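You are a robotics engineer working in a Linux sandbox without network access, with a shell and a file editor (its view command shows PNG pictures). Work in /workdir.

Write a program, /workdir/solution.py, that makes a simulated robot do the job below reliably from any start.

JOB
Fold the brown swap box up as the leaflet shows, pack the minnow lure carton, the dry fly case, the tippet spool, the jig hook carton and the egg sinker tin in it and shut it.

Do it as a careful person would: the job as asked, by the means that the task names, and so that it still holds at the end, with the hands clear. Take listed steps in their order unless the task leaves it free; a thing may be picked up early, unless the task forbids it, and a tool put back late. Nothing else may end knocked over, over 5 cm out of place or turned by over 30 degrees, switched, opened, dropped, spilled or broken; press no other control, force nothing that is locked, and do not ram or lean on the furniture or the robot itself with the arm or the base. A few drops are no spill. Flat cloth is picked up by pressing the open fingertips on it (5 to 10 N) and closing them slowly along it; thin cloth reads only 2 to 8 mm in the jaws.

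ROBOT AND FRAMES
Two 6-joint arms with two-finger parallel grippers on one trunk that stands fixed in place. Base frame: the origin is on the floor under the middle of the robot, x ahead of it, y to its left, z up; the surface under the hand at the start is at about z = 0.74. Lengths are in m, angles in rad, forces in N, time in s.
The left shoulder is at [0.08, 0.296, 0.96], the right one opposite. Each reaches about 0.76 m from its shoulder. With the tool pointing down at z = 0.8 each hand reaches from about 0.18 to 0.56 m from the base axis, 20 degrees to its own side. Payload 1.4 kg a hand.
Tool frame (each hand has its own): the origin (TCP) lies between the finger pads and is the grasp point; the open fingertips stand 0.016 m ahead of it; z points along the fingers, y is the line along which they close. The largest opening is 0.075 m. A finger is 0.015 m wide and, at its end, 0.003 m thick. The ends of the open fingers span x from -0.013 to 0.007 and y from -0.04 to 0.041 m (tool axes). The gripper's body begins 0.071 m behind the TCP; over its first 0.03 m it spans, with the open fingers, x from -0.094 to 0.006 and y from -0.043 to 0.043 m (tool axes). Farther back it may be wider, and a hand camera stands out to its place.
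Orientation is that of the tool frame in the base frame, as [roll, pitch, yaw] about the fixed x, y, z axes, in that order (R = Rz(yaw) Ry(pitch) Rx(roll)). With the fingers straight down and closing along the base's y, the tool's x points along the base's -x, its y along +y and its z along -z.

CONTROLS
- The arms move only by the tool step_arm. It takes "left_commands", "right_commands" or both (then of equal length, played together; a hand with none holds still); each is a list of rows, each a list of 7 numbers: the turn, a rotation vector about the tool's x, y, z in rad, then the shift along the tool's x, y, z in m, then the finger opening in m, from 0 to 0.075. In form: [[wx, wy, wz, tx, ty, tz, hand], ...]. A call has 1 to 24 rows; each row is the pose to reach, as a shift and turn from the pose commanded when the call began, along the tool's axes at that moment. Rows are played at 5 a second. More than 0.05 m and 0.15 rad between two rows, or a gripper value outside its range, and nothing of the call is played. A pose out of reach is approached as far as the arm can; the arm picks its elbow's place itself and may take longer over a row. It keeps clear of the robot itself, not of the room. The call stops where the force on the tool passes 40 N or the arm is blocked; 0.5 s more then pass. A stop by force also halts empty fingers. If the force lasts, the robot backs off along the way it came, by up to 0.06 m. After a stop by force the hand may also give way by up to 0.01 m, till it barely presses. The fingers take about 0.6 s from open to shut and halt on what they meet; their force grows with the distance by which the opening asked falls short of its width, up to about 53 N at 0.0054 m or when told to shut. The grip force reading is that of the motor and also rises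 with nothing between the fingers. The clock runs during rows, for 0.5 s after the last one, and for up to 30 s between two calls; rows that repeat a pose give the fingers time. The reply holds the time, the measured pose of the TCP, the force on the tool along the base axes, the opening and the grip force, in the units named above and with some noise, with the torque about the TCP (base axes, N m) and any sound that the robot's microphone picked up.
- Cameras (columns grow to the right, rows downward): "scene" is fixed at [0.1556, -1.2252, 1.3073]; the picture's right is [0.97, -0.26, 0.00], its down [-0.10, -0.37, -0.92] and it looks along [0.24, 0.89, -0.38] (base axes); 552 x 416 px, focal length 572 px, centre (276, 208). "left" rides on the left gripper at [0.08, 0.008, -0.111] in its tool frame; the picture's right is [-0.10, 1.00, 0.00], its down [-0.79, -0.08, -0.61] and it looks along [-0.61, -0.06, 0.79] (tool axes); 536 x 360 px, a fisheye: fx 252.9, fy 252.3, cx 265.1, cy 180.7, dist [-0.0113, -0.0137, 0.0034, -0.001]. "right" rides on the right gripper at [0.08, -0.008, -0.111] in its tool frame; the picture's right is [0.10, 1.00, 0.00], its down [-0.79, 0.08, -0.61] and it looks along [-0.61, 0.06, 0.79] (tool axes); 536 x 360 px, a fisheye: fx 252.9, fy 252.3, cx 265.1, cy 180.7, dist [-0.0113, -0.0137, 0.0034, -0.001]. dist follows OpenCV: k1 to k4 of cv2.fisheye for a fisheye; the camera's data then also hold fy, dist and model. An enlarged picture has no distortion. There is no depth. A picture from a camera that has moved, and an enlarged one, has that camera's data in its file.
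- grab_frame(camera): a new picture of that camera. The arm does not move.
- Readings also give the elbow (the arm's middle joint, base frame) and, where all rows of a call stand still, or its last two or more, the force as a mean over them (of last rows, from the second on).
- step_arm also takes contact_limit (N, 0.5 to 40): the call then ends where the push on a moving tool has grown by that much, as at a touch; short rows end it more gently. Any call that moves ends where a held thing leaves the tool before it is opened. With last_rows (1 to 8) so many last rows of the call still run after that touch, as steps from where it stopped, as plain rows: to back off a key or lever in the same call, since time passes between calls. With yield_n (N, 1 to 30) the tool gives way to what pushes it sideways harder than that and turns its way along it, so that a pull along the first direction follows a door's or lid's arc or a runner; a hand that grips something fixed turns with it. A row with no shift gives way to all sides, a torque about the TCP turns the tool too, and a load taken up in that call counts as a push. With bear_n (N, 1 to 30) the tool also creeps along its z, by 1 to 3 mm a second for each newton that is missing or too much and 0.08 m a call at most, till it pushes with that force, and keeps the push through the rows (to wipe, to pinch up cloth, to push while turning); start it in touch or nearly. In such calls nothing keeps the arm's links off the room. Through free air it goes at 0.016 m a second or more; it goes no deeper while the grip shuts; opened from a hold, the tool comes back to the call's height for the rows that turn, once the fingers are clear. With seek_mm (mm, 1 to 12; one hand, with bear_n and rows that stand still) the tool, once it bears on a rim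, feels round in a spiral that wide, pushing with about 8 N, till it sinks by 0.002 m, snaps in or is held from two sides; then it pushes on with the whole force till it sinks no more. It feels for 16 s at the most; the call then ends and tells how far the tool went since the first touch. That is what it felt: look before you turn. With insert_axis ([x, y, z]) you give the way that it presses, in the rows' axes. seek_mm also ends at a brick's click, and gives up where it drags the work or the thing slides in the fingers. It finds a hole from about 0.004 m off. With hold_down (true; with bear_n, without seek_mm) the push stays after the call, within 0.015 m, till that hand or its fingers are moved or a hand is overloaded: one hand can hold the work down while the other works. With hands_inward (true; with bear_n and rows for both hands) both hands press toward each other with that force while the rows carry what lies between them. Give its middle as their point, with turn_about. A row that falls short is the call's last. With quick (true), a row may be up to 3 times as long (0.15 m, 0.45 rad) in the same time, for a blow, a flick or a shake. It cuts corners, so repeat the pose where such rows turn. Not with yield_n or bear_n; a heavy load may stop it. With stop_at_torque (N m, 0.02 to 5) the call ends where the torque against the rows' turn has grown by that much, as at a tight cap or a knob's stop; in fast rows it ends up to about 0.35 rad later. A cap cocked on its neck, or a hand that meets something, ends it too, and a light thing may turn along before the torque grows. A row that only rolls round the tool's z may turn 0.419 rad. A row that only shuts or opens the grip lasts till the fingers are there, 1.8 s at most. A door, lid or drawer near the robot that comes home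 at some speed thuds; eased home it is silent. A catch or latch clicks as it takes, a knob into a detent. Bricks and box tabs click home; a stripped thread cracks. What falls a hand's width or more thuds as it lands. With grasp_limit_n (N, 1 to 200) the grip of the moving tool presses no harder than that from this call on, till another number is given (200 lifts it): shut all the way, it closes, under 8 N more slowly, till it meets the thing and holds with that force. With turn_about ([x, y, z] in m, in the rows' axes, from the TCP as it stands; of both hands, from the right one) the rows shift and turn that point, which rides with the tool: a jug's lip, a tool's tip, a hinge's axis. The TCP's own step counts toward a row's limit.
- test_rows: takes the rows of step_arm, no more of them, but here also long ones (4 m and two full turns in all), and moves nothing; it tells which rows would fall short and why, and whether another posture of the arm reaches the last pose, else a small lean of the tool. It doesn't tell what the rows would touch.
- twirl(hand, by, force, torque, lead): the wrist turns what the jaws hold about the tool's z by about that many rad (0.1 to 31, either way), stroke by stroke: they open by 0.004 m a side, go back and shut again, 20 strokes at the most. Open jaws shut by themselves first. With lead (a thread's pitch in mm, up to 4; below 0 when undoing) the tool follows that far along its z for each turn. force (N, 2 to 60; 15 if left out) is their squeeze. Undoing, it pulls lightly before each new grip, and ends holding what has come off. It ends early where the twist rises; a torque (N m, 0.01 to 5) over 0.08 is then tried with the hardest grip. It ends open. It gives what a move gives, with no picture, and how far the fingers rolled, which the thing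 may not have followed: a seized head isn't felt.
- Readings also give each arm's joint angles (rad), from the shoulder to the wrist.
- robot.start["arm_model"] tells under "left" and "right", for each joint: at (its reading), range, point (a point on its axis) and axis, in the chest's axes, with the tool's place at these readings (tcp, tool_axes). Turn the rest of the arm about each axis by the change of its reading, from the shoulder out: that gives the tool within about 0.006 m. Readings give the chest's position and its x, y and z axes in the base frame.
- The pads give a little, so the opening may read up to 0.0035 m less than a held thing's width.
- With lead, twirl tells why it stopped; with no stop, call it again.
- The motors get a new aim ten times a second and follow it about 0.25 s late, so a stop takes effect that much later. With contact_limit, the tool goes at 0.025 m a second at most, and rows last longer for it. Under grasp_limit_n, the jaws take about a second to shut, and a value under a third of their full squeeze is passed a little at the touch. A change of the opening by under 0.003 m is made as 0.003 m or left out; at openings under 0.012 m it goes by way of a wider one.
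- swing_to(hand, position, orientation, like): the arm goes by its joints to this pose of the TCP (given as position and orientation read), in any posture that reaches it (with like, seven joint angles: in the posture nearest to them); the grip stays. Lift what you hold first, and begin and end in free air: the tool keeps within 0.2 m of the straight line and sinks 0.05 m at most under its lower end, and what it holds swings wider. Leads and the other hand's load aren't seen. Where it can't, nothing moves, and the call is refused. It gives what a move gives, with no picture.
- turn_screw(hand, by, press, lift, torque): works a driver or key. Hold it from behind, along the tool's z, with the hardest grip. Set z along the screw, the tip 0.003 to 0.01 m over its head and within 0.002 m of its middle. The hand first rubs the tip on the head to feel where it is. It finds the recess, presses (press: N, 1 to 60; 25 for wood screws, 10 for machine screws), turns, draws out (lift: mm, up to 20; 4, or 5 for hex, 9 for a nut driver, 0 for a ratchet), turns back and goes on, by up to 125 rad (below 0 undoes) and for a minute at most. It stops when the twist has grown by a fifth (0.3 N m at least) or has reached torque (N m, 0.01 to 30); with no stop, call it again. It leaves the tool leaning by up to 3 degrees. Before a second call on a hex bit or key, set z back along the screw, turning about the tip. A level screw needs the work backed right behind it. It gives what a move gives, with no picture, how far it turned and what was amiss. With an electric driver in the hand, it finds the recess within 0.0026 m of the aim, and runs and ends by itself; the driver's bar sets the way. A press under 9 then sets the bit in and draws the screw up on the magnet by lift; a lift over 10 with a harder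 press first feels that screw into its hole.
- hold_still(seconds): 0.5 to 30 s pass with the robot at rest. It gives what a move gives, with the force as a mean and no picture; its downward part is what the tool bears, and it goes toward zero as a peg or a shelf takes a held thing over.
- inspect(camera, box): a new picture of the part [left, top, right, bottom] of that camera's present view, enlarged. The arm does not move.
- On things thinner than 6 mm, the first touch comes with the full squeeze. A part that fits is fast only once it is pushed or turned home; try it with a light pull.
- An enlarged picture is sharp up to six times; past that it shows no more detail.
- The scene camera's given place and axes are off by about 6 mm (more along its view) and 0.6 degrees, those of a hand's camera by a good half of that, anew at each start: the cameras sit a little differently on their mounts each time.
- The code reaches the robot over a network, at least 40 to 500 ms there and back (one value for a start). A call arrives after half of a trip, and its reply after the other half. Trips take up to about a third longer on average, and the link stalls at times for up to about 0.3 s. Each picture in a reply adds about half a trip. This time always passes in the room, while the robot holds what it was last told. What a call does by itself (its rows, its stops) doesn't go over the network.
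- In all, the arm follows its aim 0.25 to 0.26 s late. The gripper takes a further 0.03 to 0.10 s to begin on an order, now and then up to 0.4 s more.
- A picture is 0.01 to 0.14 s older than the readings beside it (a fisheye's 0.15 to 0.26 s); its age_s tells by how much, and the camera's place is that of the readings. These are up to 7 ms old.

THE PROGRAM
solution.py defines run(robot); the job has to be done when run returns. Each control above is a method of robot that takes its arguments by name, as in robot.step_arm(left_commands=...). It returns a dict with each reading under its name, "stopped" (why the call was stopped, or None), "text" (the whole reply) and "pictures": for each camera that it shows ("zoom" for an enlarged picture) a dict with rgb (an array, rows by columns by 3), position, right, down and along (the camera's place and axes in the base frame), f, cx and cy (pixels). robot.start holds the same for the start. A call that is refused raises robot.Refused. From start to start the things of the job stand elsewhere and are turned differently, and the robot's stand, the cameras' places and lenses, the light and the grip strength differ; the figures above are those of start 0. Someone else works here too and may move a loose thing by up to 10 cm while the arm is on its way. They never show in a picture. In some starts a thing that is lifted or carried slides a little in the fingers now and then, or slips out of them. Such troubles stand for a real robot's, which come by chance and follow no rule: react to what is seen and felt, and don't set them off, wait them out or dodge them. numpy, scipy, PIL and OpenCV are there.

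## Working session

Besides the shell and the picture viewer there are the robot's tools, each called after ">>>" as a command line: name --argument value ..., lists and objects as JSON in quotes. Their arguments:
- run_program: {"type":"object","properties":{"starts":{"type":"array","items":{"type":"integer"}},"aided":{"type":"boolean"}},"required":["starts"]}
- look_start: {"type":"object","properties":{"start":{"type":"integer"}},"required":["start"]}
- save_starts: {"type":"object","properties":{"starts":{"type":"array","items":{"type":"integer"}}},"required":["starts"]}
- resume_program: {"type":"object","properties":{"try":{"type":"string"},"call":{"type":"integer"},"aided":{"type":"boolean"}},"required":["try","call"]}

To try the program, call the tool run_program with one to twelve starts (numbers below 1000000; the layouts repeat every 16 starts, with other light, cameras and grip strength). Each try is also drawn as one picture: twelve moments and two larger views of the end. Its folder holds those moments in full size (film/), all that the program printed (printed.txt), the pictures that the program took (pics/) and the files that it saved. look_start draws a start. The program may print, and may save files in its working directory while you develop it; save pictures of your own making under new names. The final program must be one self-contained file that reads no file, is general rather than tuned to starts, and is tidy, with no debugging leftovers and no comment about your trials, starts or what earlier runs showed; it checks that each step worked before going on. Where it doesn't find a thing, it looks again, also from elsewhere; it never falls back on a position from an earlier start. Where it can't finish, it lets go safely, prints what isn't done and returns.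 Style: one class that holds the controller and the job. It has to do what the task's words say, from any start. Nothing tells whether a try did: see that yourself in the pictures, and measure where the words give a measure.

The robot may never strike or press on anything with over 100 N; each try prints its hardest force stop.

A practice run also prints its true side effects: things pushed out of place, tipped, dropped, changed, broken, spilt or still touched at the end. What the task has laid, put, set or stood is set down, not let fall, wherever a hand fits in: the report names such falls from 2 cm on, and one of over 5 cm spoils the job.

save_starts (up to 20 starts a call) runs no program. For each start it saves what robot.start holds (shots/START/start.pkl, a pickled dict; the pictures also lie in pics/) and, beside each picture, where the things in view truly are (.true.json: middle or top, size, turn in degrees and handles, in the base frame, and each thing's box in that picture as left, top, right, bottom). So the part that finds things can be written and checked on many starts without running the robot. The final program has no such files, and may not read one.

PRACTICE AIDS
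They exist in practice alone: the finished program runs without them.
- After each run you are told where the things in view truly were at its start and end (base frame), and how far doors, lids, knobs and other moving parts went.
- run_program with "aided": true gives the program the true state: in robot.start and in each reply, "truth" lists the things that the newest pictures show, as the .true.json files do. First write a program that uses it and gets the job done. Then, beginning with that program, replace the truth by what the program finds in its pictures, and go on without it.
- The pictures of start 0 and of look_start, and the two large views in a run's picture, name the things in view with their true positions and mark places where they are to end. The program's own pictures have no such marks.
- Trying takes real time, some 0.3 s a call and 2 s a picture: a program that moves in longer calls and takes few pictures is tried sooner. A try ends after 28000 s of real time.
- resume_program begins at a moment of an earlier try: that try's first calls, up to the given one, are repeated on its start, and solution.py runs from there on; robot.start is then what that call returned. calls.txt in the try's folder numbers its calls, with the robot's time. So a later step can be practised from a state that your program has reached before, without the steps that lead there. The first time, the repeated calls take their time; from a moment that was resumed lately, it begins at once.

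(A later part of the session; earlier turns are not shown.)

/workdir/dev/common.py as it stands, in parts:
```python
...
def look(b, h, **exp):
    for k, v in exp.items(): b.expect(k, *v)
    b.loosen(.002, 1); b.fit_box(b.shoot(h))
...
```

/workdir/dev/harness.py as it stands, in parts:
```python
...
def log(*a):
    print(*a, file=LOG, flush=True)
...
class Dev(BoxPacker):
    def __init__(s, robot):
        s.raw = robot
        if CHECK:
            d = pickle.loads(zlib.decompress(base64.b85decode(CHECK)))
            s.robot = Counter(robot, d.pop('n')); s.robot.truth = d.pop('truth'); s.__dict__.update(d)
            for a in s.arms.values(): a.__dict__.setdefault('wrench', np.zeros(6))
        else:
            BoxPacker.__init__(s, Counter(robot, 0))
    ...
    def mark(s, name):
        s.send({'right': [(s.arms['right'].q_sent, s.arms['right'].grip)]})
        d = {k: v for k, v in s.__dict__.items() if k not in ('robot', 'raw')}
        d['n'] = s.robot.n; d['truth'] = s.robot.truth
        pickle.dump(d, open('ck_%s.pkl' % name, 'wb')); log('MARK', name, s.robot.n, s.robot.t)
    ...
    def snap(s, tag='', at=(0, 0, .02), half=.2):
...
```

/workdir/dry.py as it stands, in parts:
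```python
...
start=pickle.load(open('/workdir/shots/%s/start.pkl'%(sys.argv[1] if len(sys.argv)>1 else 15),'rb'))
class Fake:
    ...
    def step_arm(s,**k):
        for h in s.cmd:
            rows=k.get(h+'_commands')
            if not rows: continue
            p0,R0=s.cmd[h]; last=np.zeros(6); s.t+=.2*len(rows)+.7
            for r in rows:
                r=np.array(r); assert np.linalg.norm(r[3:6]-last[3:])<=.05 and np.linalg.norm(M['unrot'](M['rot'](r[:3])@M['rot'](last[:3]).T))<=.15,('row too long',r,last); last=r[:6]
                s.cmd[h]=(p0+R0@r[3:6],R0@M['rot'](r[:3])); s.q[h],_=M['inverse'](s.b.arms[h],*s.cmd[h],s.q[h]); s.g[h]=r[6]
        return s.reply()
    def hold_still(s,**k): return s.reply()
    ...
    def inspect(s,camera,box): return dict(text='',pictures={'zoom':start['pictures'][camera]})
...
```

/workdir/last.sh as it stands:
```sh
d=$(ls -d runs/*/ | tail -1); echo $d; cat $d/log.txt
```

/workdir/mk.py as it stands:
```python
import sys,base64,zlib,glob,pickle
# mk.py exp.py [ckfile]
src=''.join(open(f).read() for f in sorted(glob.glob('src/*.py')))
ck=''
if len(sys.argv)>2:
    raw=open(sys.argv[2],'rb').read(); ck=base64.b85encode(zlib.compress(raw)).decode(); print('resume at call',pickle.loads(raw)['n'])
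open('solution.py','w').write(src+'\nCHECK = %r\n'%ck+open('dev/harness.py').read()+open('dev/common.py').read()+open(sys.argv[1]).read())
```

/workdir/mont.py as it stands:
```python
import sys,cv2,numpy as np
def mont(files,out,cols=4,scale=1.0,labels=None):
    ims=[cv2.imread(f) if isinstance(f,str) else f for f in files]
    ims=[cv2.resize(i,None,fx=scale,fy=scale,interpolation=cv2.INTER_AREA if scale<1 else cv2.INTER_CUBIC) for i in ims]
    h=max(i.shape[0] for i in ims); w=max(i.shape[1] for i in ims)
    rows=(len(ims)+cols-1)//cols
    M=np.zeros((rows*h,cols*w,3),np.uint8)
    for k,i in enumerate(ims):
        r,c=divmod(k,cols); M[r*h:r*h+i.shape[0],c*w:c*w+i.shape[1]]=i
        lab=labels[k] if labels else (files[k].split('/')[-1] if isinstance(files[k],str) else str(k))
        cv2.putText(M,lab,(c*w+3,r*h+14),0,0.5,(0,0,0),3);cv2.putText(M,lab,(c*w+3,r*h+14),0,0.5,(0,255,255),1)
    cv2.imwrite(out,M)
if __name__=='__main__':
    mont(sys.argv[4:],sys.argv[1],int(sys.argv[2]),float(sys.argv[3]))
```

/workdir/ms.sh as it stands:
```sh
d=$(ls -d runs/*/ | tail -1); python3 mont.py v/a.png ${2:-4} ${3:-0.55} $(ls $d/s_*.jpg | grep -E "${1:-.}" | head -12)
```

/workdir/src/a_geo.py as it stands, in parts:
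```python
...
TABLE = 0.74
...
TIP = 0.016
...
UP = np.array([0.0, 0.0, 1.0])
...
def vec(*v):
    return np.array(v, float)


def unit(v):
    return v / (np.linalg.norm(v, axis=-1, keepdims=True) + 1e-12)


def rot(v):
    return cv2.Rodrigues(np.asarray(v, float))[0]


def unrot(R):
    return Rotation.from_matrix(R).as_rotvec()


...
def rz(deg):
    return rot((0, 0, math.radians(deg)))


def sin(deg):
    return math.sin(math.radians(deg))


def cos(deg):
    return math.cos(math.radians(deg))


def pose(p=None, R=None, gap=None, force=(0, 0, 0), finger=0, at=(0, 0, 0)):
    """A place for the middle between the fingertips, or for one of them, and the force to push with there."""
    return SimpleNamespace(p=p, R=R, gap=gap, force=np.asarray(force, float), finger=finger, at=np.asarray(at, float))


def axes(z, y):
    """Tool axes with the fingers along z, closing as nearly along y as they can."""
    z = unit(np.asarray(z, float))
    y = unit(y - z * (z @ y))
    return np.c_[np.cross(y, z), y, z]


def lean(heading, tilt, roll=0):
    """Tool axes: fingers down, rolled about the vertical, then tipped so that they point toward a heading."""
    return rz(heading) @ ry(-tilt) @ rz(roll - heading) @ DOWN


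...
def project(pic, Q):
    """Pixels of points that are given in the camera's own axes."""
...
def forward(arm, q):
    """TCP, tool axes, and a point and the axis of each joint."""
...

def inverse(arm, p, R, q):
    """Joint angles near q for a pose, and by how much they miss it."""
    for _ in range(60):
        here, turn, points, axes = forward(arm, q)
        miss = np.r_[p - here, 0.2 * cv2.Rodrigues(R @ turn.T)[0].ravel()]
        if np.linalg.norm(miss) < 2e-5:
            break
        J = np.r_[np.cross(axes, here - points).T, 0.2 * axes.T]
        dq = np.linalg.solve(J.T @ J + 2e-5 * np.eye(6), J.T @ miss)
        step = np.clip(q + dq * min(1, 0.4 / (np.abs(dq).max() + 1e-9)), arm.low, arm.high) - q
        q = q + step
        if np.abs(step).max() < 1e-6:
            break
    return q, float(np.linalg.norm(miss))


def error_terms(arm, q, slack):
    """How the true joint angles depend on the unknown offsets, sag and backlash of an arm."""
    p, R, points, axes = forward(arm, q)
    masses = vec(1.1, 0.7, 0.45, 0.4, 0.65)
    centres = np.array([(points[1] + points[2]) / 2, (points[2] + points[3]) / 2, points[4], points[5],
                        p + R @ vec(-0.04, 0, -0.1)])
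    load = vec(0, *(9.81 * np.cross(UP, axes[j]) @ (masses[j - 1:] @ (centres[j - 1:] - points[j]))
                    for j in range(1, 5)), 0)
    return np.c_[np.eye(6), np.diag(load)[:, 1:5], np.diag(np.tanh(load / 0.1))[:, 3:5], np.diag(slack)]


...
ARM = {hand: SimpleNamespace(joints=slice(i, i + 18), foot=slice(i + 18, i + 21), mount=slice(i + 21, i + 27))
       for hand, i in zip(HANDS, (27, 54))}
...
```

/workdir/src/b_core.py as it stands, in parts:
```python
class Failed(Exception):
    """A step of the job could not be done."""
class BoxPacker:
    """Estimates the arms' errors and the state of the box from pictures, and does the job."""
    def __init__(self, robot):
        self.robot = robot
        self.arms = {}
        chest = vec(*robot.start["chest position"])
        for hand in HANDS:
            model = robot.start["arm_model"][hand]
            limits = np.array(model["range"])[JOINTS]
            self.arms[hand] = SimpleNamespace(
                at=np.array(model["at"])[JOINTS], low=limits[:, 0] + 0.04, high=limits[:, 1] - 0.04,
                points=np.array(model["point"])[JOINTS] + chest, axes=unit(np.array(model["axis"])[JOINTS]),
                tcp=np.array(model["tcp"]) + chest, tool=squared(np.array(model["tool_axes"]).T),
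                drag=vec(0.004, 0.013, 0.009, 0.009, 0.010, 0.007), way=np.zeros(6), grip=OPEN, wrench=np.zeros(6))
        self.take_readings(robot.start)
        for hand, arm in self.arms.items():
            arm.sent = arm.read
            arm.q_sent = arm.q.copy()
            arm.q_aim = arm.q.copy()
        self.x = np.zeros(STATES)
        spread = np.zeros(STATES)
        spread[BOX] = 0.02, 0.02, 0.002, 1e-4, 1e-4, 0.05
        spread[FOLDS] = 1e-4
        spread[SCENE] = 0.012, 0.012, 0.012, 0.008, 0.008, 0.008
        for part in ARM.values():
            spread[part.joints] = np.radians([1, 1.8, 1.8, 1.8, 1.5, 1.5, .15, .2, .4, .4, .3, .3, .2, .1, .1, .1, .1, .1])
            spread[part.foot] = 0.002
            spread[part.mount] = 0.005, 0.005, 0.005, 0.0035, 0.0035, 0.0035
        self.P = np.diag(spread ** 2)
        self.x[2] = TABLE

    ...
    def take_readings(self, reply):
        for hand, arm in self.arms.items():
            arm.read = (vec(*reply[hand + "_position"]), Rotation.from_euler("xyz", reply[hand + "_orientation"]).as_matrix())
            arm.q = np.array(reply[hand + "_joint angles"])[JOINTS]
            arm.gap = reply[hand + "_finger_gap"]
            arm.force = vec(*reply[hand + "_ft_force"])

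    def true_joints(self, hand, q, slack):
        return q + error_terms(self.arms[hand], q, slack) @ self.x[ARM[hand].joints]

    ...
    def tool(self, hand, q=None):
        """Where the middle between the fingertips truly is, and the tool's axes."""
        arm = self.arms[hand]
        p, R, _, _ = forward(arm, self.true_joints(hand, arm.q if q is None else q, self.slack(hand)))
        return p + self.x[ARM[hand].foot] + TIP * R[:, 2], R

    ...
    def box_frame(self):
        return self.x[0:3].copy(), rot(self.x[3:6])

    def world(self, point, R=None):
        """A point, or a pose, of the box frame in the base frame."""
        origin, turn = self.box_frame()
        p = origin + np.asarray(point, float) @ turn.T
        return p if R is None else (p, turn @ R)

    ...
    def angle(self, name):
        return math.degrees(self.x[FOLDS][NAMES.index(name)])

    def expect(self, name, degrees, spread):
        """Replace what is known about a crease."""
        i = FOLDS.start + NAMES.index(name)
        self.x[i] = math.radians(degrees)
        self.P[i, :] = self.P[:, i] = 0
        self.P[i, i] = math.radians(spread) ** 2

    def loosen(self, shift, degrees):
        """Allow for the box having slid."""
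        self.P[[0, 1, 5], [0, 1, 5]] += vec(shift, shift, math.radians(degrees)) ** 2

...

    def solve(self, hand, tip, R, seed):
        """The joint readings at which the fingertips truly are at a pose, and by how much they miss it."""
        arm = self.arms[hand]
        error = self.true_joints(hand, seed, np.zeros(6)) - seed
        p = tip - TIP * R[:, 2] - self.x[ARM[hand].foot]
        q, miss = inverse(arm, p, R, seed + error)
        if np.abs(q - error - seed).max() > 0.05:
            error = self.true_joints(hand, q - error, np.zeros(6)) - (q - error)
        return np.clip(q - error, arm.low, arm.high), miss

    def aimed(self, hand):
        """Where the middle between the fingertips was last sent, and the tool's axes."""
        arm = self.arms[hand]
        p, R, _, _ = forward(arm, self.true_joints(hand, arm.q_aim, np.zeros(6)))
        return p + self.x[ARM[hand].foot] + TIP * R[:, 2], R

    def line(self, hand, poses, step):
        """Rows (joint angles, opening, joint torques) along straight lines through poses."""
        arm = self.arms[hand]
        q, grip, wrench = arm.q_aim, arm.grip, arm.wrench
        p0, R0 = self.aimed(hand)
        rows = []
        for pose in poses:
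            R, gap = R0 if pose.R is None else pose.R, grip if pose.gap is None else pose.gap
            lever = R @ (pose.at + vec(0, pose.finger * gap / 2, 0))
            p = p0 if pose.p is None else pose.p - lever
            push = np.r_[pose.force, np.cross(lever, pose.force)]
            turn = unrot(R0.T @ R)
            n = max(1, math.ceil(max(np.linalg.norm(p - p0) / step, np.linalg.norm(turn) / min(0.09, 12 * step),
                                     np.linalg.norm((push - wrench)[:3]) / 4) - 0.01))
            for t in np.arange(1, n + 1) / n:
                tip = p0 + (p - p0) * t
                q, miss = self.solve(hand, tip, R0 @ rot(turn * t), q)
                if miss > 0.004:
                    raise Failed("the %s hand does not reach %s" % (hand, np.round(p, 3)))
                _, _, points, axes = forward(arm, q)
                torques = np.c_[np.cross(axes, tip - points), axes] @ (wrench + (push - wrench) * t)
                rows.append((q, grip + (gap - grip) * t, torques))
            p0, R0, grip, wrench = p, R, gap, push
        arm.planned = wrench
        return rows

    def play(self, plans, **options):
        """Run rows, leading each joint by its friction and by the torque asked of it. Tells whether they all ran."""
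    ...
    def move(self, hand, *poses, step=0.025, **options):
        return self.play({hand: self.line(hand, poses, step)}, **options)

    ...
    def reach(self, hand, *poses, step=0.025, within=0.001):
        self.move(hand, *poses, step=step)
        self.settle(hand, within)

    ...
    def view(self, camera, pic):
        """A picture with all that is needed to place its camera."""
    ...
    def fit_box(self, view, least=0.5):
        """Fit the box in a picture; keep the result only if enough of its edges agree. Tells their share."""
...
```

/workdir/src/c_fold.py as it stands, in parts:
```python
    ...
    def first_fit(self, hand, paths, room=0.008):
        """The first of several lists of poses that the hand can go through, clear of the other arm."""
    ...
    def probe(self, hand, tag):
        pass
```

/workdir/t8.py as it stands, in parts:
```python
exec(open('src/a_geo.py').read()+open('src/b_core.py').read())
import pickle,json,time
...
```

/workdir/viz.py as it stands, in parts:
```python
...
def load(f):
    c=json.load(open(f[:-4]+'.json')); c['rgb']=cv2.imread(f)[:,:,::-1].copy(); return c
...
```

```bash
cd /workdir && python3 - <<'E'
s=open('src/a_geo.py').read()
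old=s[s.index('def inverse(arm, p, R, q):'):s.index('def error_terms')]
new='''def inverse(arm, p, R):
    """Joint angles for a pose, and the room left to the joints' limits in rad (below 0: out of reach)."""
    side = np.sign(arm.rest_axes[0, 2])
    wrist = p + R @ arm.wrist - arm.rest_points[0]
    heading = math.atan2(wrist[1], wrist[0])
    M = rot((0, 0, -heading)) @ R @ arm.rest_tool.T
    yaw = math.acos(np.clip(M[1, 1], -1, 1))
    pitch, roll = math.atan2(side * M[0, 1], side * M[2, 1]) % (2 * math.pi), math.atan2(side * M[1, 0], -side * M[1, 2])
    shoulder, upper, fore, palm = np.diff(arm.rest_points[[0, 1, 2, 3, 5]], axis=0)[:, [0, 2]]
    out = math.hypot(wrist[0], wrist[1]) - shoulder[0] - palm[1] * math.sin(pitch)
    rise = wrist[2] - shoulder[1] - palm[1] * math.cos(pitch)
    a, b = upper[1], math.hypot(*fore)
    fold = (out * out + rise * rise - a * a - b * b) / (2 * a * b)
    bend = math.acos(np.clip(fold, -1, 1))
    lift = math.atan2(out, rise) - math.atan2(b * math.sin(bend), a + b * math.cos(bend))
    elbow = bend - math.atan2(*fore)
    q = vec(side * heading, lift, elbow, pitch - lift - elbow, yaw, roll)
    return q, min((q - arm.low).min(), (arm.high - q).min(), 2 * (0.985 - fold))


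'''
s=s.replace(old,new); open('src/a_geo.py','w').write(s)
s=open('src/b_core.py').read()
s=s.replace('''wrench=np.zeros(6))
        self.take_readings(robot.start)''','''wrench=np.zeros(6))
        for arm in self.arms.values():
            rest_pose(arm)
        self.take_readings(robot.start)''')
old=s[s.index('    def solve(self'):s.index('    def aimed')]
new='''    def solve(self, hand, tip, R):
        """The joint readings at which the fingertips truly are at a pose, and the room left to their limits."""
        arm = self.arms[hand]
        q, room = inverse(arm, tip - TIP * R[:, 2] - self.x[ARM[hand].foot], R)
        q = 2 * q - self.true_joints(hand, q, np.zeros(6))
        return np.clip(q, arm.low, arm.high), min(room + 0.04, (q - arm.low).min(), (arm.high - q).min())

'''
s=s.replace(old,new)
s=s.replace('''                q, miss = self.solve(hand, tip, R0 @ rot(turn * t), q)
                if miss > 0.004:''','''                q, room = self.solve(hand, tip, R0 @ rot(turn * t))
                if room < -0.01:''')
s=s.replace("q, grip, wrench = arm.q_aim, arm.grip, arm.wrench\n","grip, wrench = arm.grip, arm.wrench\n")
open('src/b_core.py','w').write(s)
s=open('src/a_geo.py').read()
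s=s.replace('def inverse(arm, p, R):','''def rest_pose(arm):
    """Note where an arm's parts lie with all joints at zero."""
    tcp, arm.rest_tool, arm.rest_points, arm.rest_axes = forward(arm, np.zeros(6))
    arm.wrist = (vec(arm.rest_points[5, 0], arm.rest_points[4, 1], arm.rest_points[5, 2]) - tcp) @ arm.rest_tool


def inverse(arm, p, R):''')
open('src/a_geo.py','w').write(s)
s=open('dev/harness.py').read()
s=s.replace("for a in s.arms.values(): a.__dict__.setdefault('wrench', np.zeros(6))","for a in s.arms.values(): rest_pose(a)")
open('dev/harness.py','w').write(s)
s=open('dry.py').read()
s=s.replace("M['inverse'](s.b.arms[h],*s.cmd[h],s.q[h])","M['inverse'](s.b.arms[h],*s.cmd[h])")
open('dry.py','w').write(s)
E
python3 - <<'E'
import pickle,os,numpy as np,time
os.chdir('/workdir')
np.set_printoptions(suppress=True,precision=4,linewidth=200)
exec(open('src/a_geo.py').read()+open('src/b_core.py').read())
b=BoxPacker(SimpleNamespace(start=pickle.load(open('shots/15/start.pkl','rb'))))
rng=np.random.default_rng(0)
for h,a in b.arms.items():
    E=[];t=time.time()
    for i in range(500):
        q=rng.uniform([-1.5,0,.6,-1,.3,-2],[1.5,1.8,2.4,1.4,2.8,2]); p,R,_,_=forward(a,q)
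        if q[1:4].sum()<0 or np.hypot(*(p+R@a.wrist-a.rest_points[0])[:2])<.1: continue
        q2,room=inverse(a,p,R); p2,R2,_,_=forward(a,q2); E.append((abs(q2-q).max(),np.linalg.norm(p-p2),np.linalg.norm(unrot(R.T@R2))))
    print(h,np.percentile(E,[50,99],axis=0),time.time()-t)
E
```

```text
left [[0.0002 0.0001 0.0001]
 [0.0005 0.0001 0.0002]] 0.12881016731262207
right [[0.0005 0.0002 0.0001]
 [0.0016 0.0003 0.0002]] 0.1254429817199707
```

```bash
cd /workdir && cat > t9.py <<'E'
import pickle,os,sys,numpy as np
exec(open('src/a_geo.py').read()+open('src/b_core.py').read()+open('src/c_fold.py').read())
b=BoxPacker(SimpleNamespace(start=pickle.load(open('shots/15/start.pkl','rb')))); b.x[:]=0; b.x[2]=TABLE
def ok(h,p): return inverse(b.arms[h],p.p-TIP*p.R[:,2],p.R)[1]>.02
def runs(good):
    out=[];
    for a in good:
        if out and out[-1][1]==a-10: out[-1][1]=a
        else: out.append([a,a])
    return ','.join('%d-%d'%tuple(o) for o in out) or '-'
for name in ('wingN','wingF'):
  for bx,by in ((.41,-.05),(.41,-.2),(.46,-.05),(.46,-.2)):
   for yaw in (0,-20,-35):
    for phi in (55,75):
        b.x[:2]=bx,by; b.x[5]=math.radians(yaw); b.expect('back',55,1); b.expect('lid',phi-55,1)
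        crease=b.crease(name,-.046); down=unit(b.crease(name,.01).point-b.crease(name).point); res=[]
        for slant,flip in ((0,-1),(20,-1),(35,-1),(40,1),(55,1)):
            def at(angle,back=0):
                radial=crease.radial(angle); z=cos(slant)*down-sin(slant)*radial
                return pose(crease.point+.024*radial-back*z,axes(z,np.cross(z,flip*radial)))
            res.append('%d/%d:%-12s'%(slant,flip,runs([a for a in range(0,161,10) if ok('right',at(a))])))
        print(name,bx,by,'%3d'%yaw,phi,*res)
E
python3 t9.py; python3 - <<'E'
import numpy as np,os
os.chdir('/workdir');exec(open('src/a_geo.py').read())
z=vec(0,0,-1);radial=vec(1,0,0);print(axes(z,np.cross(z,-radial)))
E
```

```text
wingN 0.41 -0.05   0 55 0/-1:60-160       20/-1:40-160       35/-1:30-130       40/1:0-100        55/1:20-80       
wingN 0.41 -0.05   0 75 0/-1:40-160       20/-1:30-160       35/-1:20-110       40/1:0-70         55/1:0-50        
wingN 0.41 -0.05 -20 55 0/-1:20-160       20/-1:0-160        35/-1:10-160       40/1:0-40         55/1:0-10        
wingN 0.41 -0.05 -20 75 0/-1:0-160        20/-1:0-160        35/-1:0-100,160-160 40/1:0-30         55/1:0-10        
wingN 0.41 -0.05 -35 55 0/-1:0-160        20/-1:0-160        35/-1:0-160        40/1:-            55/1:-           
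wingN 0.41 -0.05 -35 75 0/-1:0-160        20/-1:0-160        35/-1:0-80,120-160 40/1:0-0          55/1:-           
wingN 0.41 -0.2   0 55 0/-1:100-160      20/-1:80-140       35/-1:70-130       40/1:0-130        55/1:0-120       
wingN 0.41 -0.2   0 75 0/-1:80-160       20/-1:60-160       35/-1:50-130       40/1:0-110        55/1:0-90        
wingN 0.41 -0.2 -20 55 0/-1:80-160       20/-1:50-160       35/-1:30-150       40/1:0-110        55/1:20-90       
wingN 0.41 -0.2 -20 75 0/-1:40-160       20/-1:20-160       35/-1:10-140       40/1:0-70         55/1:0-50        
wingN 0.41 -0.2 -35 55 0/-1:40-160       20/-1:10-160       35/-1:10-160       40/1:20-60        55/1:-           
wingN 0.41 -0.2 -35 75 0/-1:10-160       20/-1:0-160        35/-1:0-160        40/1:0-30         55/1:0-0         
wingN 0.46 -0.05   0 55 0/-1:70-160       20/-1:50-160       35/-1:40-120       40/1:0-100        55/1:10-90       
wingN 0.46 -0.05   0 75 0/-1:50-160       20/-1:30-130       35/-1:30-100       40/1:0-80         55/1:0-60        
wingN 0.46 -0.05 -20 55 0/-1:20-160       20/-1:10-160       35/-1:10-160       40/1:0-50         55/1:10-30       
wingN 0.46 -0.05 -20 75 0/-1:10-160       20/-1:0-160        35/-1:0-80         40/1:0-40         55/1:0-20        
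wingN 0.46 -0.05 -35 55 0/-1:0-160        20/-1:0-160        35/-1:0-160        40/1:0-10         55/1:-           
wingN 0.46 -0.05 -35 75 0/-1:0-160        20/-1:0-160        35/-1:0-60,150-160 40/1:0-10         55/1:0-0         
wingN 0.46 -0.2   0 55 0/-1:100-160      20/-1:80-130       35/-1:70-120       40/1:0-120        55/1:0-110       
wingN 0.46 -0.2   0 75 0/-1:80-160       20/-1:60-140       35/-1:60-120       40/1:0-110        55/1:0-90        
wingN 0.46 -0.2 -20 55 0/-1:70-160       20/-1:50-160       35/-1:30-140       40/1:0-110        55/1:20-90       
wingN 0.46 -0.2 -20 75 0/-1:50-160       20/-1:30-160       35/-1:20-110       40/1:0-70         55/1:0-60        
wingN 0.46 -0.2 -35 55 0/-1:40-160       20/-1:10-160       35/-1:10-160       40/1:10-60        55/1:10-30       
wingN 0.46 -0.2 -35 75 0/-1:20-160       20/-1:0-160        35/-1:0-110        40/1:0-40         55/1:0-20        
wingF 0.41 -0.05   0 55 0/-1:40-110       20/-1:80-130       35/-1:90-130       40/1:90-160       55/1:90-160      
wingF 0.41 -0.05   0 75 0/-1:70-130       20/-1:100-130      35/-1:110-140      40/1:100-160      55/1:110-160     
wingF 0.41 -0.05 -20 55 0/-1:0-130        20/-1:40-150       35/-1:80-160       40/1:100-160      55/1:110-160     
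wingF 0.41 -0.05 -20 75 0/-1:0-150        20/-1:90-160       35/-1:110-160      40/1:120-160      55/1:130-160     
wingF 0.41 -0.05 -35 55 0/-1:0-150        20/-1:0-160        35/-1:50-160       40/1:120-160      55/1:140-160     
wingF 0.41 -0.05 -35 75 0/-1:0-160        20/-1:0-20,70-160  35/-1:110-160      40/1:140-160      55/1:150-160     
wingF 0.41 -0.2   0 55 0/-1:-            20/-1:90-100       35/-1:90-110       40/1:90-160       55/1:90-160      
wingF 0.41 -0.2   0 75 0/-1:70-110       20/-1:90-110       35/-1:90-120       40/1:90-160       55/1:90-160      
wingF 0.41 -0.2 -20 55 0/-1:0-110        20/-1:70-120       35/-1:80-130       40/1:80-160       55/1:90-160      
wingF 0.41 -0.2 -20 75 0/-1:0-120        20/-1:80-130       35/-1:90-140       40/1:90-160       55/1:100-160     
wingF 0.41 -0.2 -35 55 0/-1:0-120        20/-1:30-140       35/-1:70-150       40/1:80-160       55/1:100-160     
wingF 0.41 -0.2 -35 75 0/-1:0-140        20/-1:70-150       35/-1:90-150       40/1:110-160      55/1:120-160     
wingF 0.46 -0.05   0 55 0/-1:90-110       20/-1:100-120      35/-1:100-130      40/1:100-160      55/1:100-160     
wingF 0.46 -0.05   0 75 0/-1:110-120      20/-1:110-130      35/-1:110-140      40/1:110-160      55/1:120-160     
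wingF 0.46 -0.05 -20 55 0/-1:0-130        20/-1:70-150       35/-1:90-150       40/1:100-160      55/1:110-160     
wingF 0.46 -0.05 -20 75 0/-1:0-140        20/-1:110-150      35/-1:120-160      40/1:110-160      55/1:120-160     
wingF 0.46 -0.05 -35 55 0/-1:0-150        20/-1:0-160        35/-1:80-160       40/1:120-160      55/1:130-160     
wingF 0.46 -0.05 -35 75 0/-1:0-160        20/-1:100-160      35/-1:120-160      40/1:130-160      55/1:140-160     
wingF 0.46 -0.2   0 55 0/-1:-            20/-1:100-100      35/-1:100-110      40/1:100-160      55/1:100-160     
wingF 0.46 -0.2   0 75 0/-1:-            20/-1:100-110      35/-1:100-120      40/1:100-160      55/1:100-160     
wingF 0.46 -0.2 -20 55 0/-1:40-110       20/-1:80-120       35/-1:90-130       40/1:90-160       55/1:90-160      
wingF 0.46 -0.2 -20 75 0/-1:60-120       20/-1:90-130       35/-1:100-140      40/1:100-160      55/1:110-160     
wingF 0.46 -0.2 -35 55 0/-1:0-130        20/-1:60-140       35/-1:80-150       40/1:90-160       55/1:100-160     
wingF 0.46 -0.2 -35 75 0/-1:0-140        20/-1:90-150       35/-1:100-150      40/1:110-160      55/1:120-160     
[[-1. -0.  0.]
 [ 0.  1.  0.]
 [-0.  0. -1.]]
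```

```bash
cd /workdir && cat > src/d_lid.py <<'E'

    # ------------------------------------------------------------------ the lid

    def swing(self, hand, target):
        """Go to a pose through free air, joint by joint."""
        arm = self.arms[hand]
        q, room = self.solve(hand, target.p, target.R)
        if room < -0.01:
            raise Failed("the %s hand does not reach %s" % (hand, np.round(target.p, 3)))
        arm.planned, gap = np.zeros(6), arm.grip if target.gap is None else target.gap
        count = max(2, math.ceil(np.abs(q - arm.q_aim).max() / 0.1))
        self.play({hand: [(row, gap, np.zeros(6)) for row in np.linspace(arm.q_aim, q, count + 1)[1:]]})

    def grip_front(self, hand):
        """Take the double front wall between the fingers."""
        spot, turn = self.world((0, 0.078, 0.016), np.eye(3))
        poses = self.first_fit(hand, ([pose(spot + 0.075 * UP, turn @ lean(0, tilt), 0.035), pose(spot + 0.035 * UP)]
                                      for tilt in (15, 25, 35, 42)))
        self.move(hand, *poses)
        self.reach(hand, pose(spot), step=0.01)
        self.move(hand, pose(gap=0), pose(), pose())

    def carried(self, hand, origin, turn, force=(0, 0, 0)):
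        """The pose of the hand that grips the box, for the box to stand at another place."""
        (p, R), (here, facing) = self.aimed(hand), self.box_frame()
        return pose(origin + turn @ facing.T @ (p - here), turn @ facing.T @ R, force=force)

    def shift_tray(self, hand, x, y, yaw):
        """Carry the tray, just off the table, to another place and pin it there."""
        origin, turn = self.box_frame()
        goal = vec(x, y, origin[2])
        self.move(hand, pose(), self.carried(hand, origin + 0.008 * UP, turn), self.carried(hand, goal + 0.008 * UP, rz(yaw)),
                  self.carried(hand, goal, rz(yaw)), pose(force=-15 * UP), step=0.008)
        self.x[[0, 1, 5]] = x, y, math.radians(yaw)
        self.loosen(0.005, 2)

    def raise_lid(self, hand, holder):
        """Lift the tray, get a finger under the lid's end and swing the back wall up with it."""
        crease = self.crease("back")
        spot, grip = self.aimed(holder)

        def path(heading):
            R = self.box_frame()[1] @ lean(heading, 40)

            def under(angle, radius, force=0.0):
                off = max(0.002, 0.035 * sin(60 - angle))
                return pose(crease.point + radius * crease.radial(angle) - off * crease.onward(angle), R, 0, force * crease.onward(angle))

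            low = crease.point + 0.25 * crease.out + 0.01 * UP
            return [pose(low + 0.08 * UP, R, 0), pose(low), pose(low - 0.048 * crease.out)] + \
                [under(angle, np.interp(angle, (10, 60, 100), (0.203, 0.19, 0.17)), 1.2) for angle in range(20, 111, 10)] + \
                [under(angle, 0.19) for angle in (100, 80, 60)] + [under(50, 0.26)]

        poses = self.first_fit(hand, map(path, (90, 70, 50, 30)))
        self.move(hand, *poses[:2])
        self.move(holder, pose(spot + 0.035 * UP, rot(crease.axis * 0.05) @ grip), step=0.01)
        self.probe(hand, "lifted")
        self.move(hand, poses[2], step=0.01)
        self.move(hand, poses[3], step=0.012)
        self.move(holder, pose(spot, grip), pose(force=-20 * UP), step=0.008)
        self.probe(hand, "under")
        self.move(hand, *poses[4:13], step=0.012)
        self.robot.hold_still(seconds=15)
        self.probe(hand, "up")
        self.move(hand, *poses[13:], step=0.02)

    def twist_wing(self, hand, name, end=150):
        """Take a wing by its faces, from the lid's free end, and turn it in about its crease."""
        crease, start = self.crease(name, -0.043), self.angle(name)
        down = unit(self.crease(name, 0.01).point - self.crease(name).point)

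        def path(slant, lead):
            def at(angle, gap, back=0.0):
                radial = crease.radial(angle)
                z = cos(slant) * down - sin(slant) * radial
                return pose(crease.point + 0.021 * radial - back * z, axes(z, np.cross(radial, z)), gap)

            wide = 0.04 + 0.0006 * lead
            return [at(start + lead, wide, 0.08), at(start + lead, wide), *[at(start + lead, 0)] * 3,
                    *[at(angle, 0) for angle in np.linspace(start + lead, end, 10)[1:]],
                    *[at(angle, 0) for angle in np.linspace(end, 0.6 * end, 4)[1:]], at(0.6 * end, 0.02), at(0.6 * end, 0.02, 0.08)]

        ways = [(20, 0), (10, 0), (20, 20), (10, 20), (0, 0), (0, 20), (10, 35), (0, 35)]
        for slant, lead in ways:
            poses = path(slant, lead)
            if min(self.solve(hand, p.p, p.R)[1] for p in poses) > 0:
                break
        self.remark(slant, lead)
        self.swing(hand, poses[0])
        self.probe(hand, "above")
        self.reach(hand, poses[1], step=0.015)
        self.move(hand, *poses[2:5])
        self.probe(hand, "gripped")
        self.move(hand, *poses[5:14], step=0.008)
        self.robot.hold_still(seconds=15)
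        self.probe(hand, "twisted")
        self.move(hand, *poses[14:], step=0.015)
E
cat >> dev/common.py <<'E'
Dev.remark = lambda s, *a: log('  remark', *a)
def scene(b, half=.25, **exp):
    for k, v in exp.items(): b.expect(k, *v)
    pic = b.scenepic; Q = (b.world((0, -.06, .07)) - pic['position']) @ np.c_[pic['right'], pic['down'], pic['along']]
    u, v = project(pic, Q); w = half * pic['f'] / Q[2]
    return b.fit_box(b.view('scene', b.robot.inspect(camera='scene', box=[int(max(0, u - w)), int(max(0, v - w * .75)), int(min(552, u + w)), int(min(416, v + w * .75))])['pictures']['zoom']))
E
cat > exp/e26.py <<'E'
def main(b):
    h = 'left'; turn = b.box_frame()[1]
    b.expect('top', 80, 2); b.expect('inner', 99, 2)
    b.move('right', pose(gap=.025), pose(b.tool('right')[0] + .09 * UP))
    look(b, 'right')
    b.move(h, pose(gap=0), pose(b.world((0, .078, .05)), turn @ lean(0, 15, 90)))
    b.move(h, pose(b.world((0, .078, .043)), force=-UP), pose(force=-UP), step=.004); b.move(h, pose(force=-22 * UP), pose(force=-22 * UP)); b.probe(h, 'top')
    b.move(h, pose(), pose(b.world((0, .078, .09)))); b.probe(h, 'off')
    b.move('right', pose(b.world((-.05, -.25, .12)), lean(90, 40)))
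    b.grip_front(h); b.probe(h, 'front')
    b.raise_lid('right', h); b.snap('raised', (0, -.08, .08), .25)
    scene(b, back=(55, 8), lid=(12, 8)); b.mark('lid')
    b.move('right', pose(b.tool('right')[0] + .08 * UP))
    b.shift_tray(h, .41, b.x[1] + .03, -42); scene(b, back=(b.angle('back'), 3), lid=(b.angle('lid'), 3)); b.mark('turned')
    b.twist_wing('right', 'wingF'); b.snap('F', (0, -.08, .08), .25)
    scene(b, wingF=(85, 15), back=(b.angle('back'), 3), lid=(b.angle('lid'), 3))
    b.twist_wing('right', 'wingN'); b.snap('N', (0, -.08, .08), .25)
    scene(b, wingN=(85, 15), back=(b.angle('back'), 3), lid=(b.angle('lid'), 3)); b.mark('wings')
E
python3 mk.py exp/e26.py runs/042_start15/ck_pressed.pkl && python3 dry.py; cat /tmp/dry/log.txt | grep -E "remark"
```

```text
resume at call 506Traceback (most recent call last):
  File "/workdir/dry.py", line 32, in <module>
    M['main'](b); print('dry ok',b.robot.n,'calls',round(f.t),'s')
    ~~~~~~~~~^^^
  File "/workdir/solution.py", line 1239, in main
    b.move(h, pose(gap=0), pose(b.world((0, .078, .05)), turn @ lean(0, 15, 90)))
    ~~~~~~^^^^^^^^^^^^^^^^^^^^^^^^^^^^^^^^^^^^^^^^^^^^^^^^^^^^^^^^^^^^^^^^^^^^^^^
  File "/workdir/solution.py", line 489, in move
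    return self.play({hand: self.line(hand, poses, step)}, **options)
                            ~~~~~~~~~^^^^^^^^^^^^^^^^^^^
  File "/workdir/solution.py", line 1116, in line
    rows = BoxPacker.line(s, hand, poses, step)
  File "/workdir/solution.py", line 428, in line
    raise Failed("the %s hand does not reach %s" % (hand, np.round(p, 3)))
<run_path>.Failed: the left hand does not reach [ 0.423 -0.023  0.791]
```

```bash
cd /workdir && sed -i 's/turn @ lean(0, 15, 90)/turn @ lean(-45, 10, -80)/' exp/e26.py && python3 mk.py exp/e26.py runs/042_start15/ck_pressed.pkl && python3 dry.py; cat /tmp/dry/log.txt | grep -E "remark"
```

```text
resume at call 506Traceback (most recent call last):
  File "/workdir/dry.py", line 32, in <module>
    M['main'](b); print('dry ok',b.robot.n,'calls',round(f.t),'s')
    ~~~~~~~~~^^^
  File "/workdir/solution.py", line 1246, in main
    b.move('right', pose(b.tool('right')[0] + .08 * UP))
    ~~~~~~^^^^^^^^^^^^^^^^^^^^^^^^^^^^^^^^^^^^^^^^^^^^^^
  File "/workdir/solution.py", line 489, in move
    return self.play({hand: self.line(hand, poses, step)}, **options)
                            ~~~~~~~~~^^^^^^^^^^^^^^^^^^^
  File "/workdir/solution.py", line 1116, in line
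    rows = BoxPacker.line(s, hand, poses, step)
  File "/workdir/solution.py", line 428, in line
    raise Failed("the %s hand does not reach %s" % (hand, np.round(p, 3)))
<run_path>.Failed: the right hand does not reach [ 0.402 -0.356  1.017]
```

```bash
cd /workdir && sed -i "s/b.move('right', pose(b.tool('right')\[0\] + .08 \* UP))/b.swing('right', pose(b.world((0, -.25, .28)), lean(30, 35)))/" exp/e26.py && python3 mk.py exp/e26.py runs/042_start15/ck_pressed.pkl && python3 dry.py; cat /tmp/dry/log.txt | grep -E "remark"
```

```text
resume at call 506
   clearance left 13 at call 514
   clearance right 11 at call 516
dry ok 561 calls 91 s
  remark 20 0
  remark 20 0
```

>>> resume_program --try "runs/042_start15" --call 506 --aided true

```text
start 15: the program ran to its end; ended at 1109 s after 73 calls; force stops 0; side effects: swap box front is still touched; swap box inner is still touched; picture: runs/043_start15/film.png
truly, at the start (base frame, m): brown swap box middle [0.4, -0.09, 0.741], turned -180.0 degrees; minnow lure carton middle [0.505, 0.23, 0.76], turned -90.0 degrees; brown swap box inside top [0.4, -0.092, 0.743], turned -180.0 degrees; dry fly case middle [0.42, 0.27, 0.757], turned -90.0 degrees; tippet spool middle [0.49, 0.136, 0.757], turned 102.0 degrees; jig hook carton middle [0.42, 0.178, 0.757], turned -90.0 degrees; egg sinker tin middle [0.339, 0.27, 0.758], turned 23.0 degrees; brown swap box right side middle [0.277, -0.09, 0.741], turned to 0.0 degrees (shut 90.0, open 0.0); brown swap box right front ear middle [0.277, 0.015, 0.741], turned to -0.0 degrees (shut 90.0, open 0.0); brown swap box front wall middle [0.4, 0.013, 0.741], turned to -0.0 degrees (shut 90.0, open 0.0); brown swap box right back ear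 middle [0.277, -0.193, 0.741], turned to 0.0 degrees (shut 90.0, open 0.0); brown swap box wall top middle [0.4, 0.038, 0.741], turned to -0.0 degrees (shut 90.0, open 0.0); brown swap box inner wall middle [0.4, 0.062, 0.741], turned to 0.0 degrees (shut 90.0, open 0.0); brown swap box back wall middle [0.4, -0.194, 0.741], turned to -0.0 degrees (shut 90.0, open 0.0); swap goods board middle [0.4, 0.23, 0.744], turned -90.0 degrees; brown swap box right lid wing middle [0.287, -0.294, 0.741], turned to 0.0 degrees (shut 90.0, open 0.0)
truly, at the end (base frame, m): brown swap box middle [0.433, -0.086, 0.742], turned 138.0 degrees; minnow lure carton middle [0.505, 0.23, 0.76], turned -90.0 degrees; brown swap box inside top [0.432, -0.087, 0.743], turned 138.0 degrees; dry fly case middle [0.42, 0.27, 0.757], turned -90.0 degrees; tippet spool middle [0.49, 0.136, 0.757], turned 102.0 degrees; jig hook carton middle [0.42, 0.178, 0.757], turned -90.0 degrees; egg sinker tin middle [0.339, 0.27, 0.758], turned 23.0 degrees; brown swap box inner wall middle [0.483, -0.03, 0.764], turned to 97.7 degrees (shut 90.0, open 0.0); brown swap box front wall middle [0.488, -0.025, 0.763], turned to 89.9 degrees (shut 90.0, open 0.0); brown swap box wall top middle [0.485, -0.028, 0.785], turned to 82.9 degrees (shut 90.0, open 0.0); brown swap box right front ear middle [0.43, 0.022, 0.763], turned to 89.6 degrees (shut 90.0, open 0.0); brown swap box right side middle [0.358, -0.018, 0.763], turned to 89.5 degrees (shut 90.0, open 0.0); brown swap box left side middle [0.509, -0.154, 0.763], turned to 89.5 degrees (shut 90.0, open 0.0); brown swap box right back ear middle [0.322, -0.094, 0.763], turned to 84.5 degrees (shut 90.0, open 0.0); brown swap box back wall middle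 [0.365, -0.163, 0.742], turned to -0.0 degrees (shut 90.0, open 0.0); brown swap box left back ear middle [0.437, -0.198, 0.763], turned to 83.4 degrees (shut 90.0, open 0.0)
truly, parts that move: brown swap box right side turns from 90 (shut) to 0 (open) degrees: 0 at the start, 0 to 89.7 on the way, 89.5 at the end; brown swap box right front ear turns from 90 (shut) to 0 (open) degrees: -0 at the start, -0 to 90 on the way, 89.6 at the end; brown swap box front wall turns from 90 (shut) to 0 (open) degrees: -0 at the start, -0 to 90.6 on the way, 89.9 at the end; brown swap box right back ear turns from 90 (shut) to 0 (open) degrees: 0 at the start, 0 to 84.7 on the way, 84.5 at the end; brown swap box wall top turns from 90 (shut) to 0 (open) degrees: -0 at the start, -0 to 83 on the way, 82.9 at the end; brown swap box inner wall turns from 90 (shut) to 0 (open) degrees: 0 at the start, 0 to 107.7 on the way, 97.7 at the end; brown swap box back wall turns from 90 (shut) to 0 (open) degrees: -0 at the start, -0.2 to 3.3 on the way, -0 at the end; brown swap box right lid wing turns from 90 (shut) to 0 (open) degrees: 0 at the start, 0 to 0.7 on the way, 0.6 at the end
```

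```bash
cd /workdir && sh last.sh | cut -c1-260; sh ms.sh . 4 0.5
```

```text
runs/043_start15/
  fit 0509_right 0.31 312 shift [0. 0. 0.] sideN 80/90 fearN 82/90 bearN 87/85
   clearance left 4 at call 510
   clearance left 4 at call 511
   clearance left 5 at call 512
# 512 top left t 960.3 tip [-6.5 83.1 39.5] miss [-6.3  5.6 -3.6] [ 1.4  1.2 -0.2] F [-0.5 -1.  24.5] gap 0.0 grip 39.1
    top front 89 inner 96 fearF 90 sideF 90 bearN 85 fearN 90 sideN 90 top 83 ([0.444, -0.101, 0.742], 173.0, 0)
   clearance left 1 at call 514
# 514 off left t 962.8 tip [-1.4 81.7 81. ] miss [-1.2  3.8 -9. ] [ 1.1  1.  -0.3] F [-0.5  1.  -2.5] gap 0.0 grip 39.7
    off front 89 inner 96 fearF 90 sideF 90 bearN 85 fearN 90 sideN 90 top 83 ([0.444, -0.101, 0.742], 173.0, 0)
   clearance right 12 at call 516
# 524 front left t 978.2 tip [-0.  79.1 14.2] miss [-0.1  1.1 -1.9] [ 0.2 -0.   0.1] F [ 1.7 -1.5 -0.3] gap 0.0086 grip 50.8
    front front 90 inner 98 fearF 90 sideF 90 fearN 90 wingN 1 sideN 90 top 83 ([0.449, -0.101, 0.742], 177.0, 0)
# 527 lifted right t 982.2 tip [  40.5 -292.5   12.6] miss [43.1 36.2  1.1] [10.2 -8.4  0. ] F [-1.1  0.2  1.8] gap 0.0 grip 38.2
    lifted front 90 inner 98 sideF 90 lid -2 fearN 90 sideN 90 top 83 ([0.442, -0.094, 0.767], 177.0, 2)
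# 531 under right t 988.1 tip [  29.8 -237.8   60.3] miss [32.8 37.4 11.4] [11.1 -6.4  0.2] F [ 0.8 -1.1 -2.6] gap 0.0 grip 38.4
    under front 90 inner 98 fearF 90 fearN 90 sideN 90 top 83 ([0.449, -0.098, 0.741], 177.0, 0)
# 535 up right t 1011.5 tip [ 14.7 -14.8 217.2] miss [15.3  9.5 55.3] [10.9 -7.7  0.6] F [ 0.9 -0.1  1. ] gap 0.0 grip 38.5
    up front 90 inner 98 bearF 83 sideF 90 bearN 84 fearN 90 sideN 90 top 83 ([0.449, -0.099, 0.742], 177.0, 0)
    raised front 90 inner 98 bearF 83 sideF 90 bearN 84 fearN 90 sideN 90 top 83 ([0.449, -0.099, 0.742], 177.0, 0)
  fit 0539_scene 0.38 283 shift [0. 0. 0.] top 80/83 back 55/0 sideN 80/90 fearN 82/90 bearN 87/84
MARK lid 540 1016.9
  fit 0543_scene 0.35 172 shift [0. 0. 0.] top 80/83 back 55/-0 sideN 80/90 fearN 82/90 bearN 87/84
MARK turned 544 1024.1
  remark 20 0
# 545 above right t 1027.2 tip [ 155.3 -171.1  237.9] miss [14.5  1.6 23. ] [11.  -8.7  0.1] F [-7.   3.7 -2.2] gap 0.04 grip 0.0
    above front 90 inner 98 bearF 83 sideF 90 bearN 84 fearN 90 sideN 90 top 83 ([0.433, -0.086, 0.742], 138.0, 0)
# 553 gripped right t 1035.5 tip [ 124.7 -129.6  172.5] miss [20.4 12.7 26.7] [ 9.6 -7.6  0.8] F [-3.   2.2 -0.6] gap 0.0 grip 39.4
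    gripped front 90 inner 98 bearF 83 fearF 90 sideF 90 bearN 84 fearN 90 sideN 90 top 83 ([0.433, -0.086, 0.742], 138.0, 0)
# 557 twisted right t 1059.8 tip [  87.3 -122.5  180.4] miss [19.7  9.6 30.6] [10.3 -7.7  0. ] F [4.4 1.2 0.3] gap 0.0 grip 39.0
    twisted front 90 inner 98 bearF 83 fearF 90 sideF 90 bearN 84 fearN 90 sideN 90 top 83 ([0.433, -0.086, 0.742], 138.0, 0)
    F front 90 inner 98 bearF 83 sideF 90 bearN 84 fearN 90 sideN 90 top 83 ([0.433, -0.086, 0.742], 138.0, 0)
  fit 0561_scene 0.33 253 shift [0. 0. 0.] top 80/83 back 55/-0 sideN 80/90 fearN 82/90 bearN 87/84
  remark 20 0
# 562 above right t 1068.9 tip [-137.5 -176.2  239.1] miss [ 9.9 -1.2 24.2] [10.4 -8.2  1. ] F [0.9 1.8 2.6] gap 0.04 grip 0.0
    above front 90 inner 98 bearF 83 sideF 90 bearN 84 fearN 90 sideN 90 top 83 ([0.433, -0.086, 0.742], 138.0, 0)
# 570 gripped right t 1077.9 tip [-106.9 -133.   176.1] miss [21.5  6.9 30.4] [ 9.4 -7.9 -0.5] F [-0.6 -3.4 -0.4] gap 0.0 grip 39.3
    gripped front 90 inner 98 bearF 83 sideF 90 bearN 84 fearN 90 sideN 90 top 83 ([0.433, -0.086, 0.742], 138.0, 0)
# 574 twisted right t 1102.4 tip [ -69.  -122.7  184.8] miss [21.   8.3 35. ] [10.9 -8.  -0.6] F [6.1 0.2 0.7] gap 0.0 grip 39.2
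    twisted front 90 inner 98 bearF 83 sideF 90 bearN 84 fearN 90 sideN 90 top 83 ([0.433, -0.086, 0.742], 138.0, 0)
    N front 90 inner 98 bearF 83 sideF 90 bearN 84 fearN 90 sideN 90 top 83 ([0.433, -0.086, 0.742], 138.0, 0)
  fit 0578_scene 0.3 247 shift [0. 0. 0.] top 80/83 back 55/-0 sideN 80/90 fearN 82/90 bearN 87/84
MARK wings 579 1108.7
```

View /workdir/v/a.png

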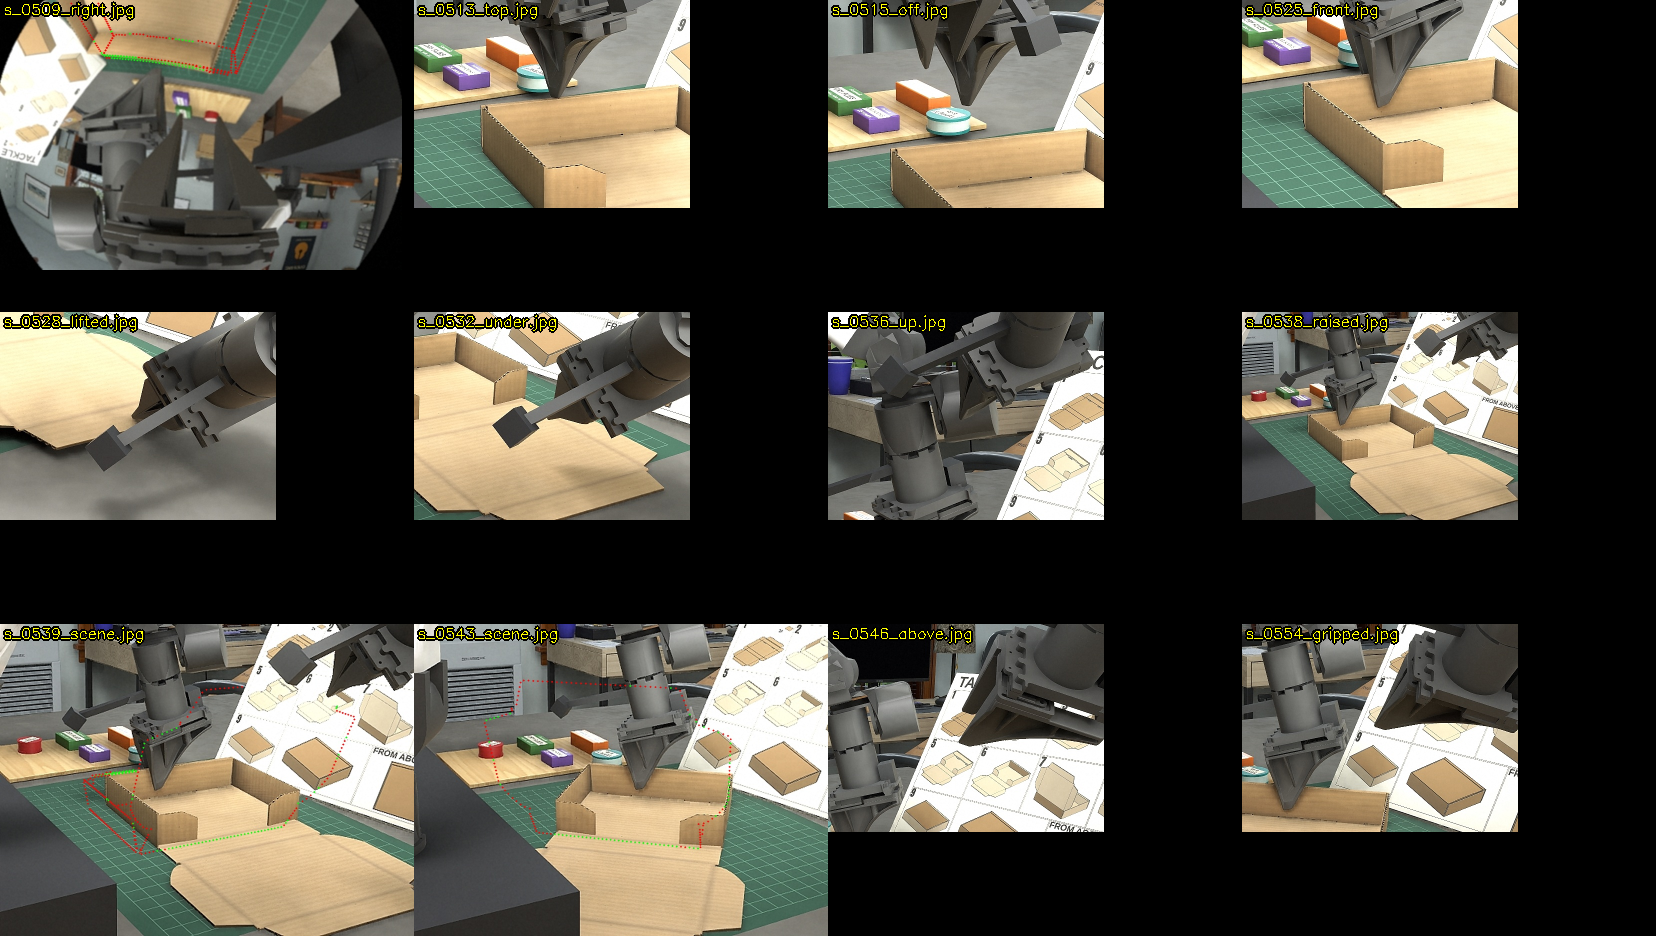

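```bash
cd /workdir && sed -n '505,530p' runs/043_start15/calls.txt | cut -c1-300; grep -n "joints allow" -r runs/*/log.txt | head -3; cat runs/043_start15/printed.txt | head
```

```text
505 948.2 s inspect
506 949.1 s step_arm
507 951.6 s step_arm
508 952.4 s step_arm
509 952.6 s grab_frame
510 957.0 s step_arm
511 958.2 s step_arm
512 960.3 s step_arm
513 960.4 s inspect
514 962.8 s step_arm
515 962.9 s inspect
516 967.0 s step_arm
517 971.3 s step_arm
518 972.7 s step_arm
519 973.6 s step_arm
520 974.4 s step_arm
521 975.2 s step_arm
522 976.1 s step_arm
523 976.9 s step_arm
524 978.2 s step_arm
525 978.3 s inspect
526 980.7 s step_arm
527 982.2 s step_arm
528 982.3 s inspect
529 984.0 s step_arm
530 985.5 s step_arm
runs/021_start15/log.txt:26:right joints allow a turn about the tool's z of: [2.967, -1.222]
runs/021_start15/log.txt:29:['stopped', 'text', 'time_s', 'left_position', 'left_orientation', 'left_ft_force', 'left_wrist_torque', 'left_finger_gap', 'left_grip_force', 'left_joint angles', 'left_elbow', 'right_position', 'right_orientation', 'right_ft_force', 'right_wrist_torque', 'right_finger_gap', 'right_grip_force', 'right_joint angles', 'right_elbow', "right joints allow a turn about the tool's z of", 'chest position', 'chest axes', 'truth', 'pictures']
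runs/040_start15/log.txt:4:["left joints allow a turn about the tool's z of", 'chest position', 'chest axes', 'stops so far', 'truth', 'pictures']
```

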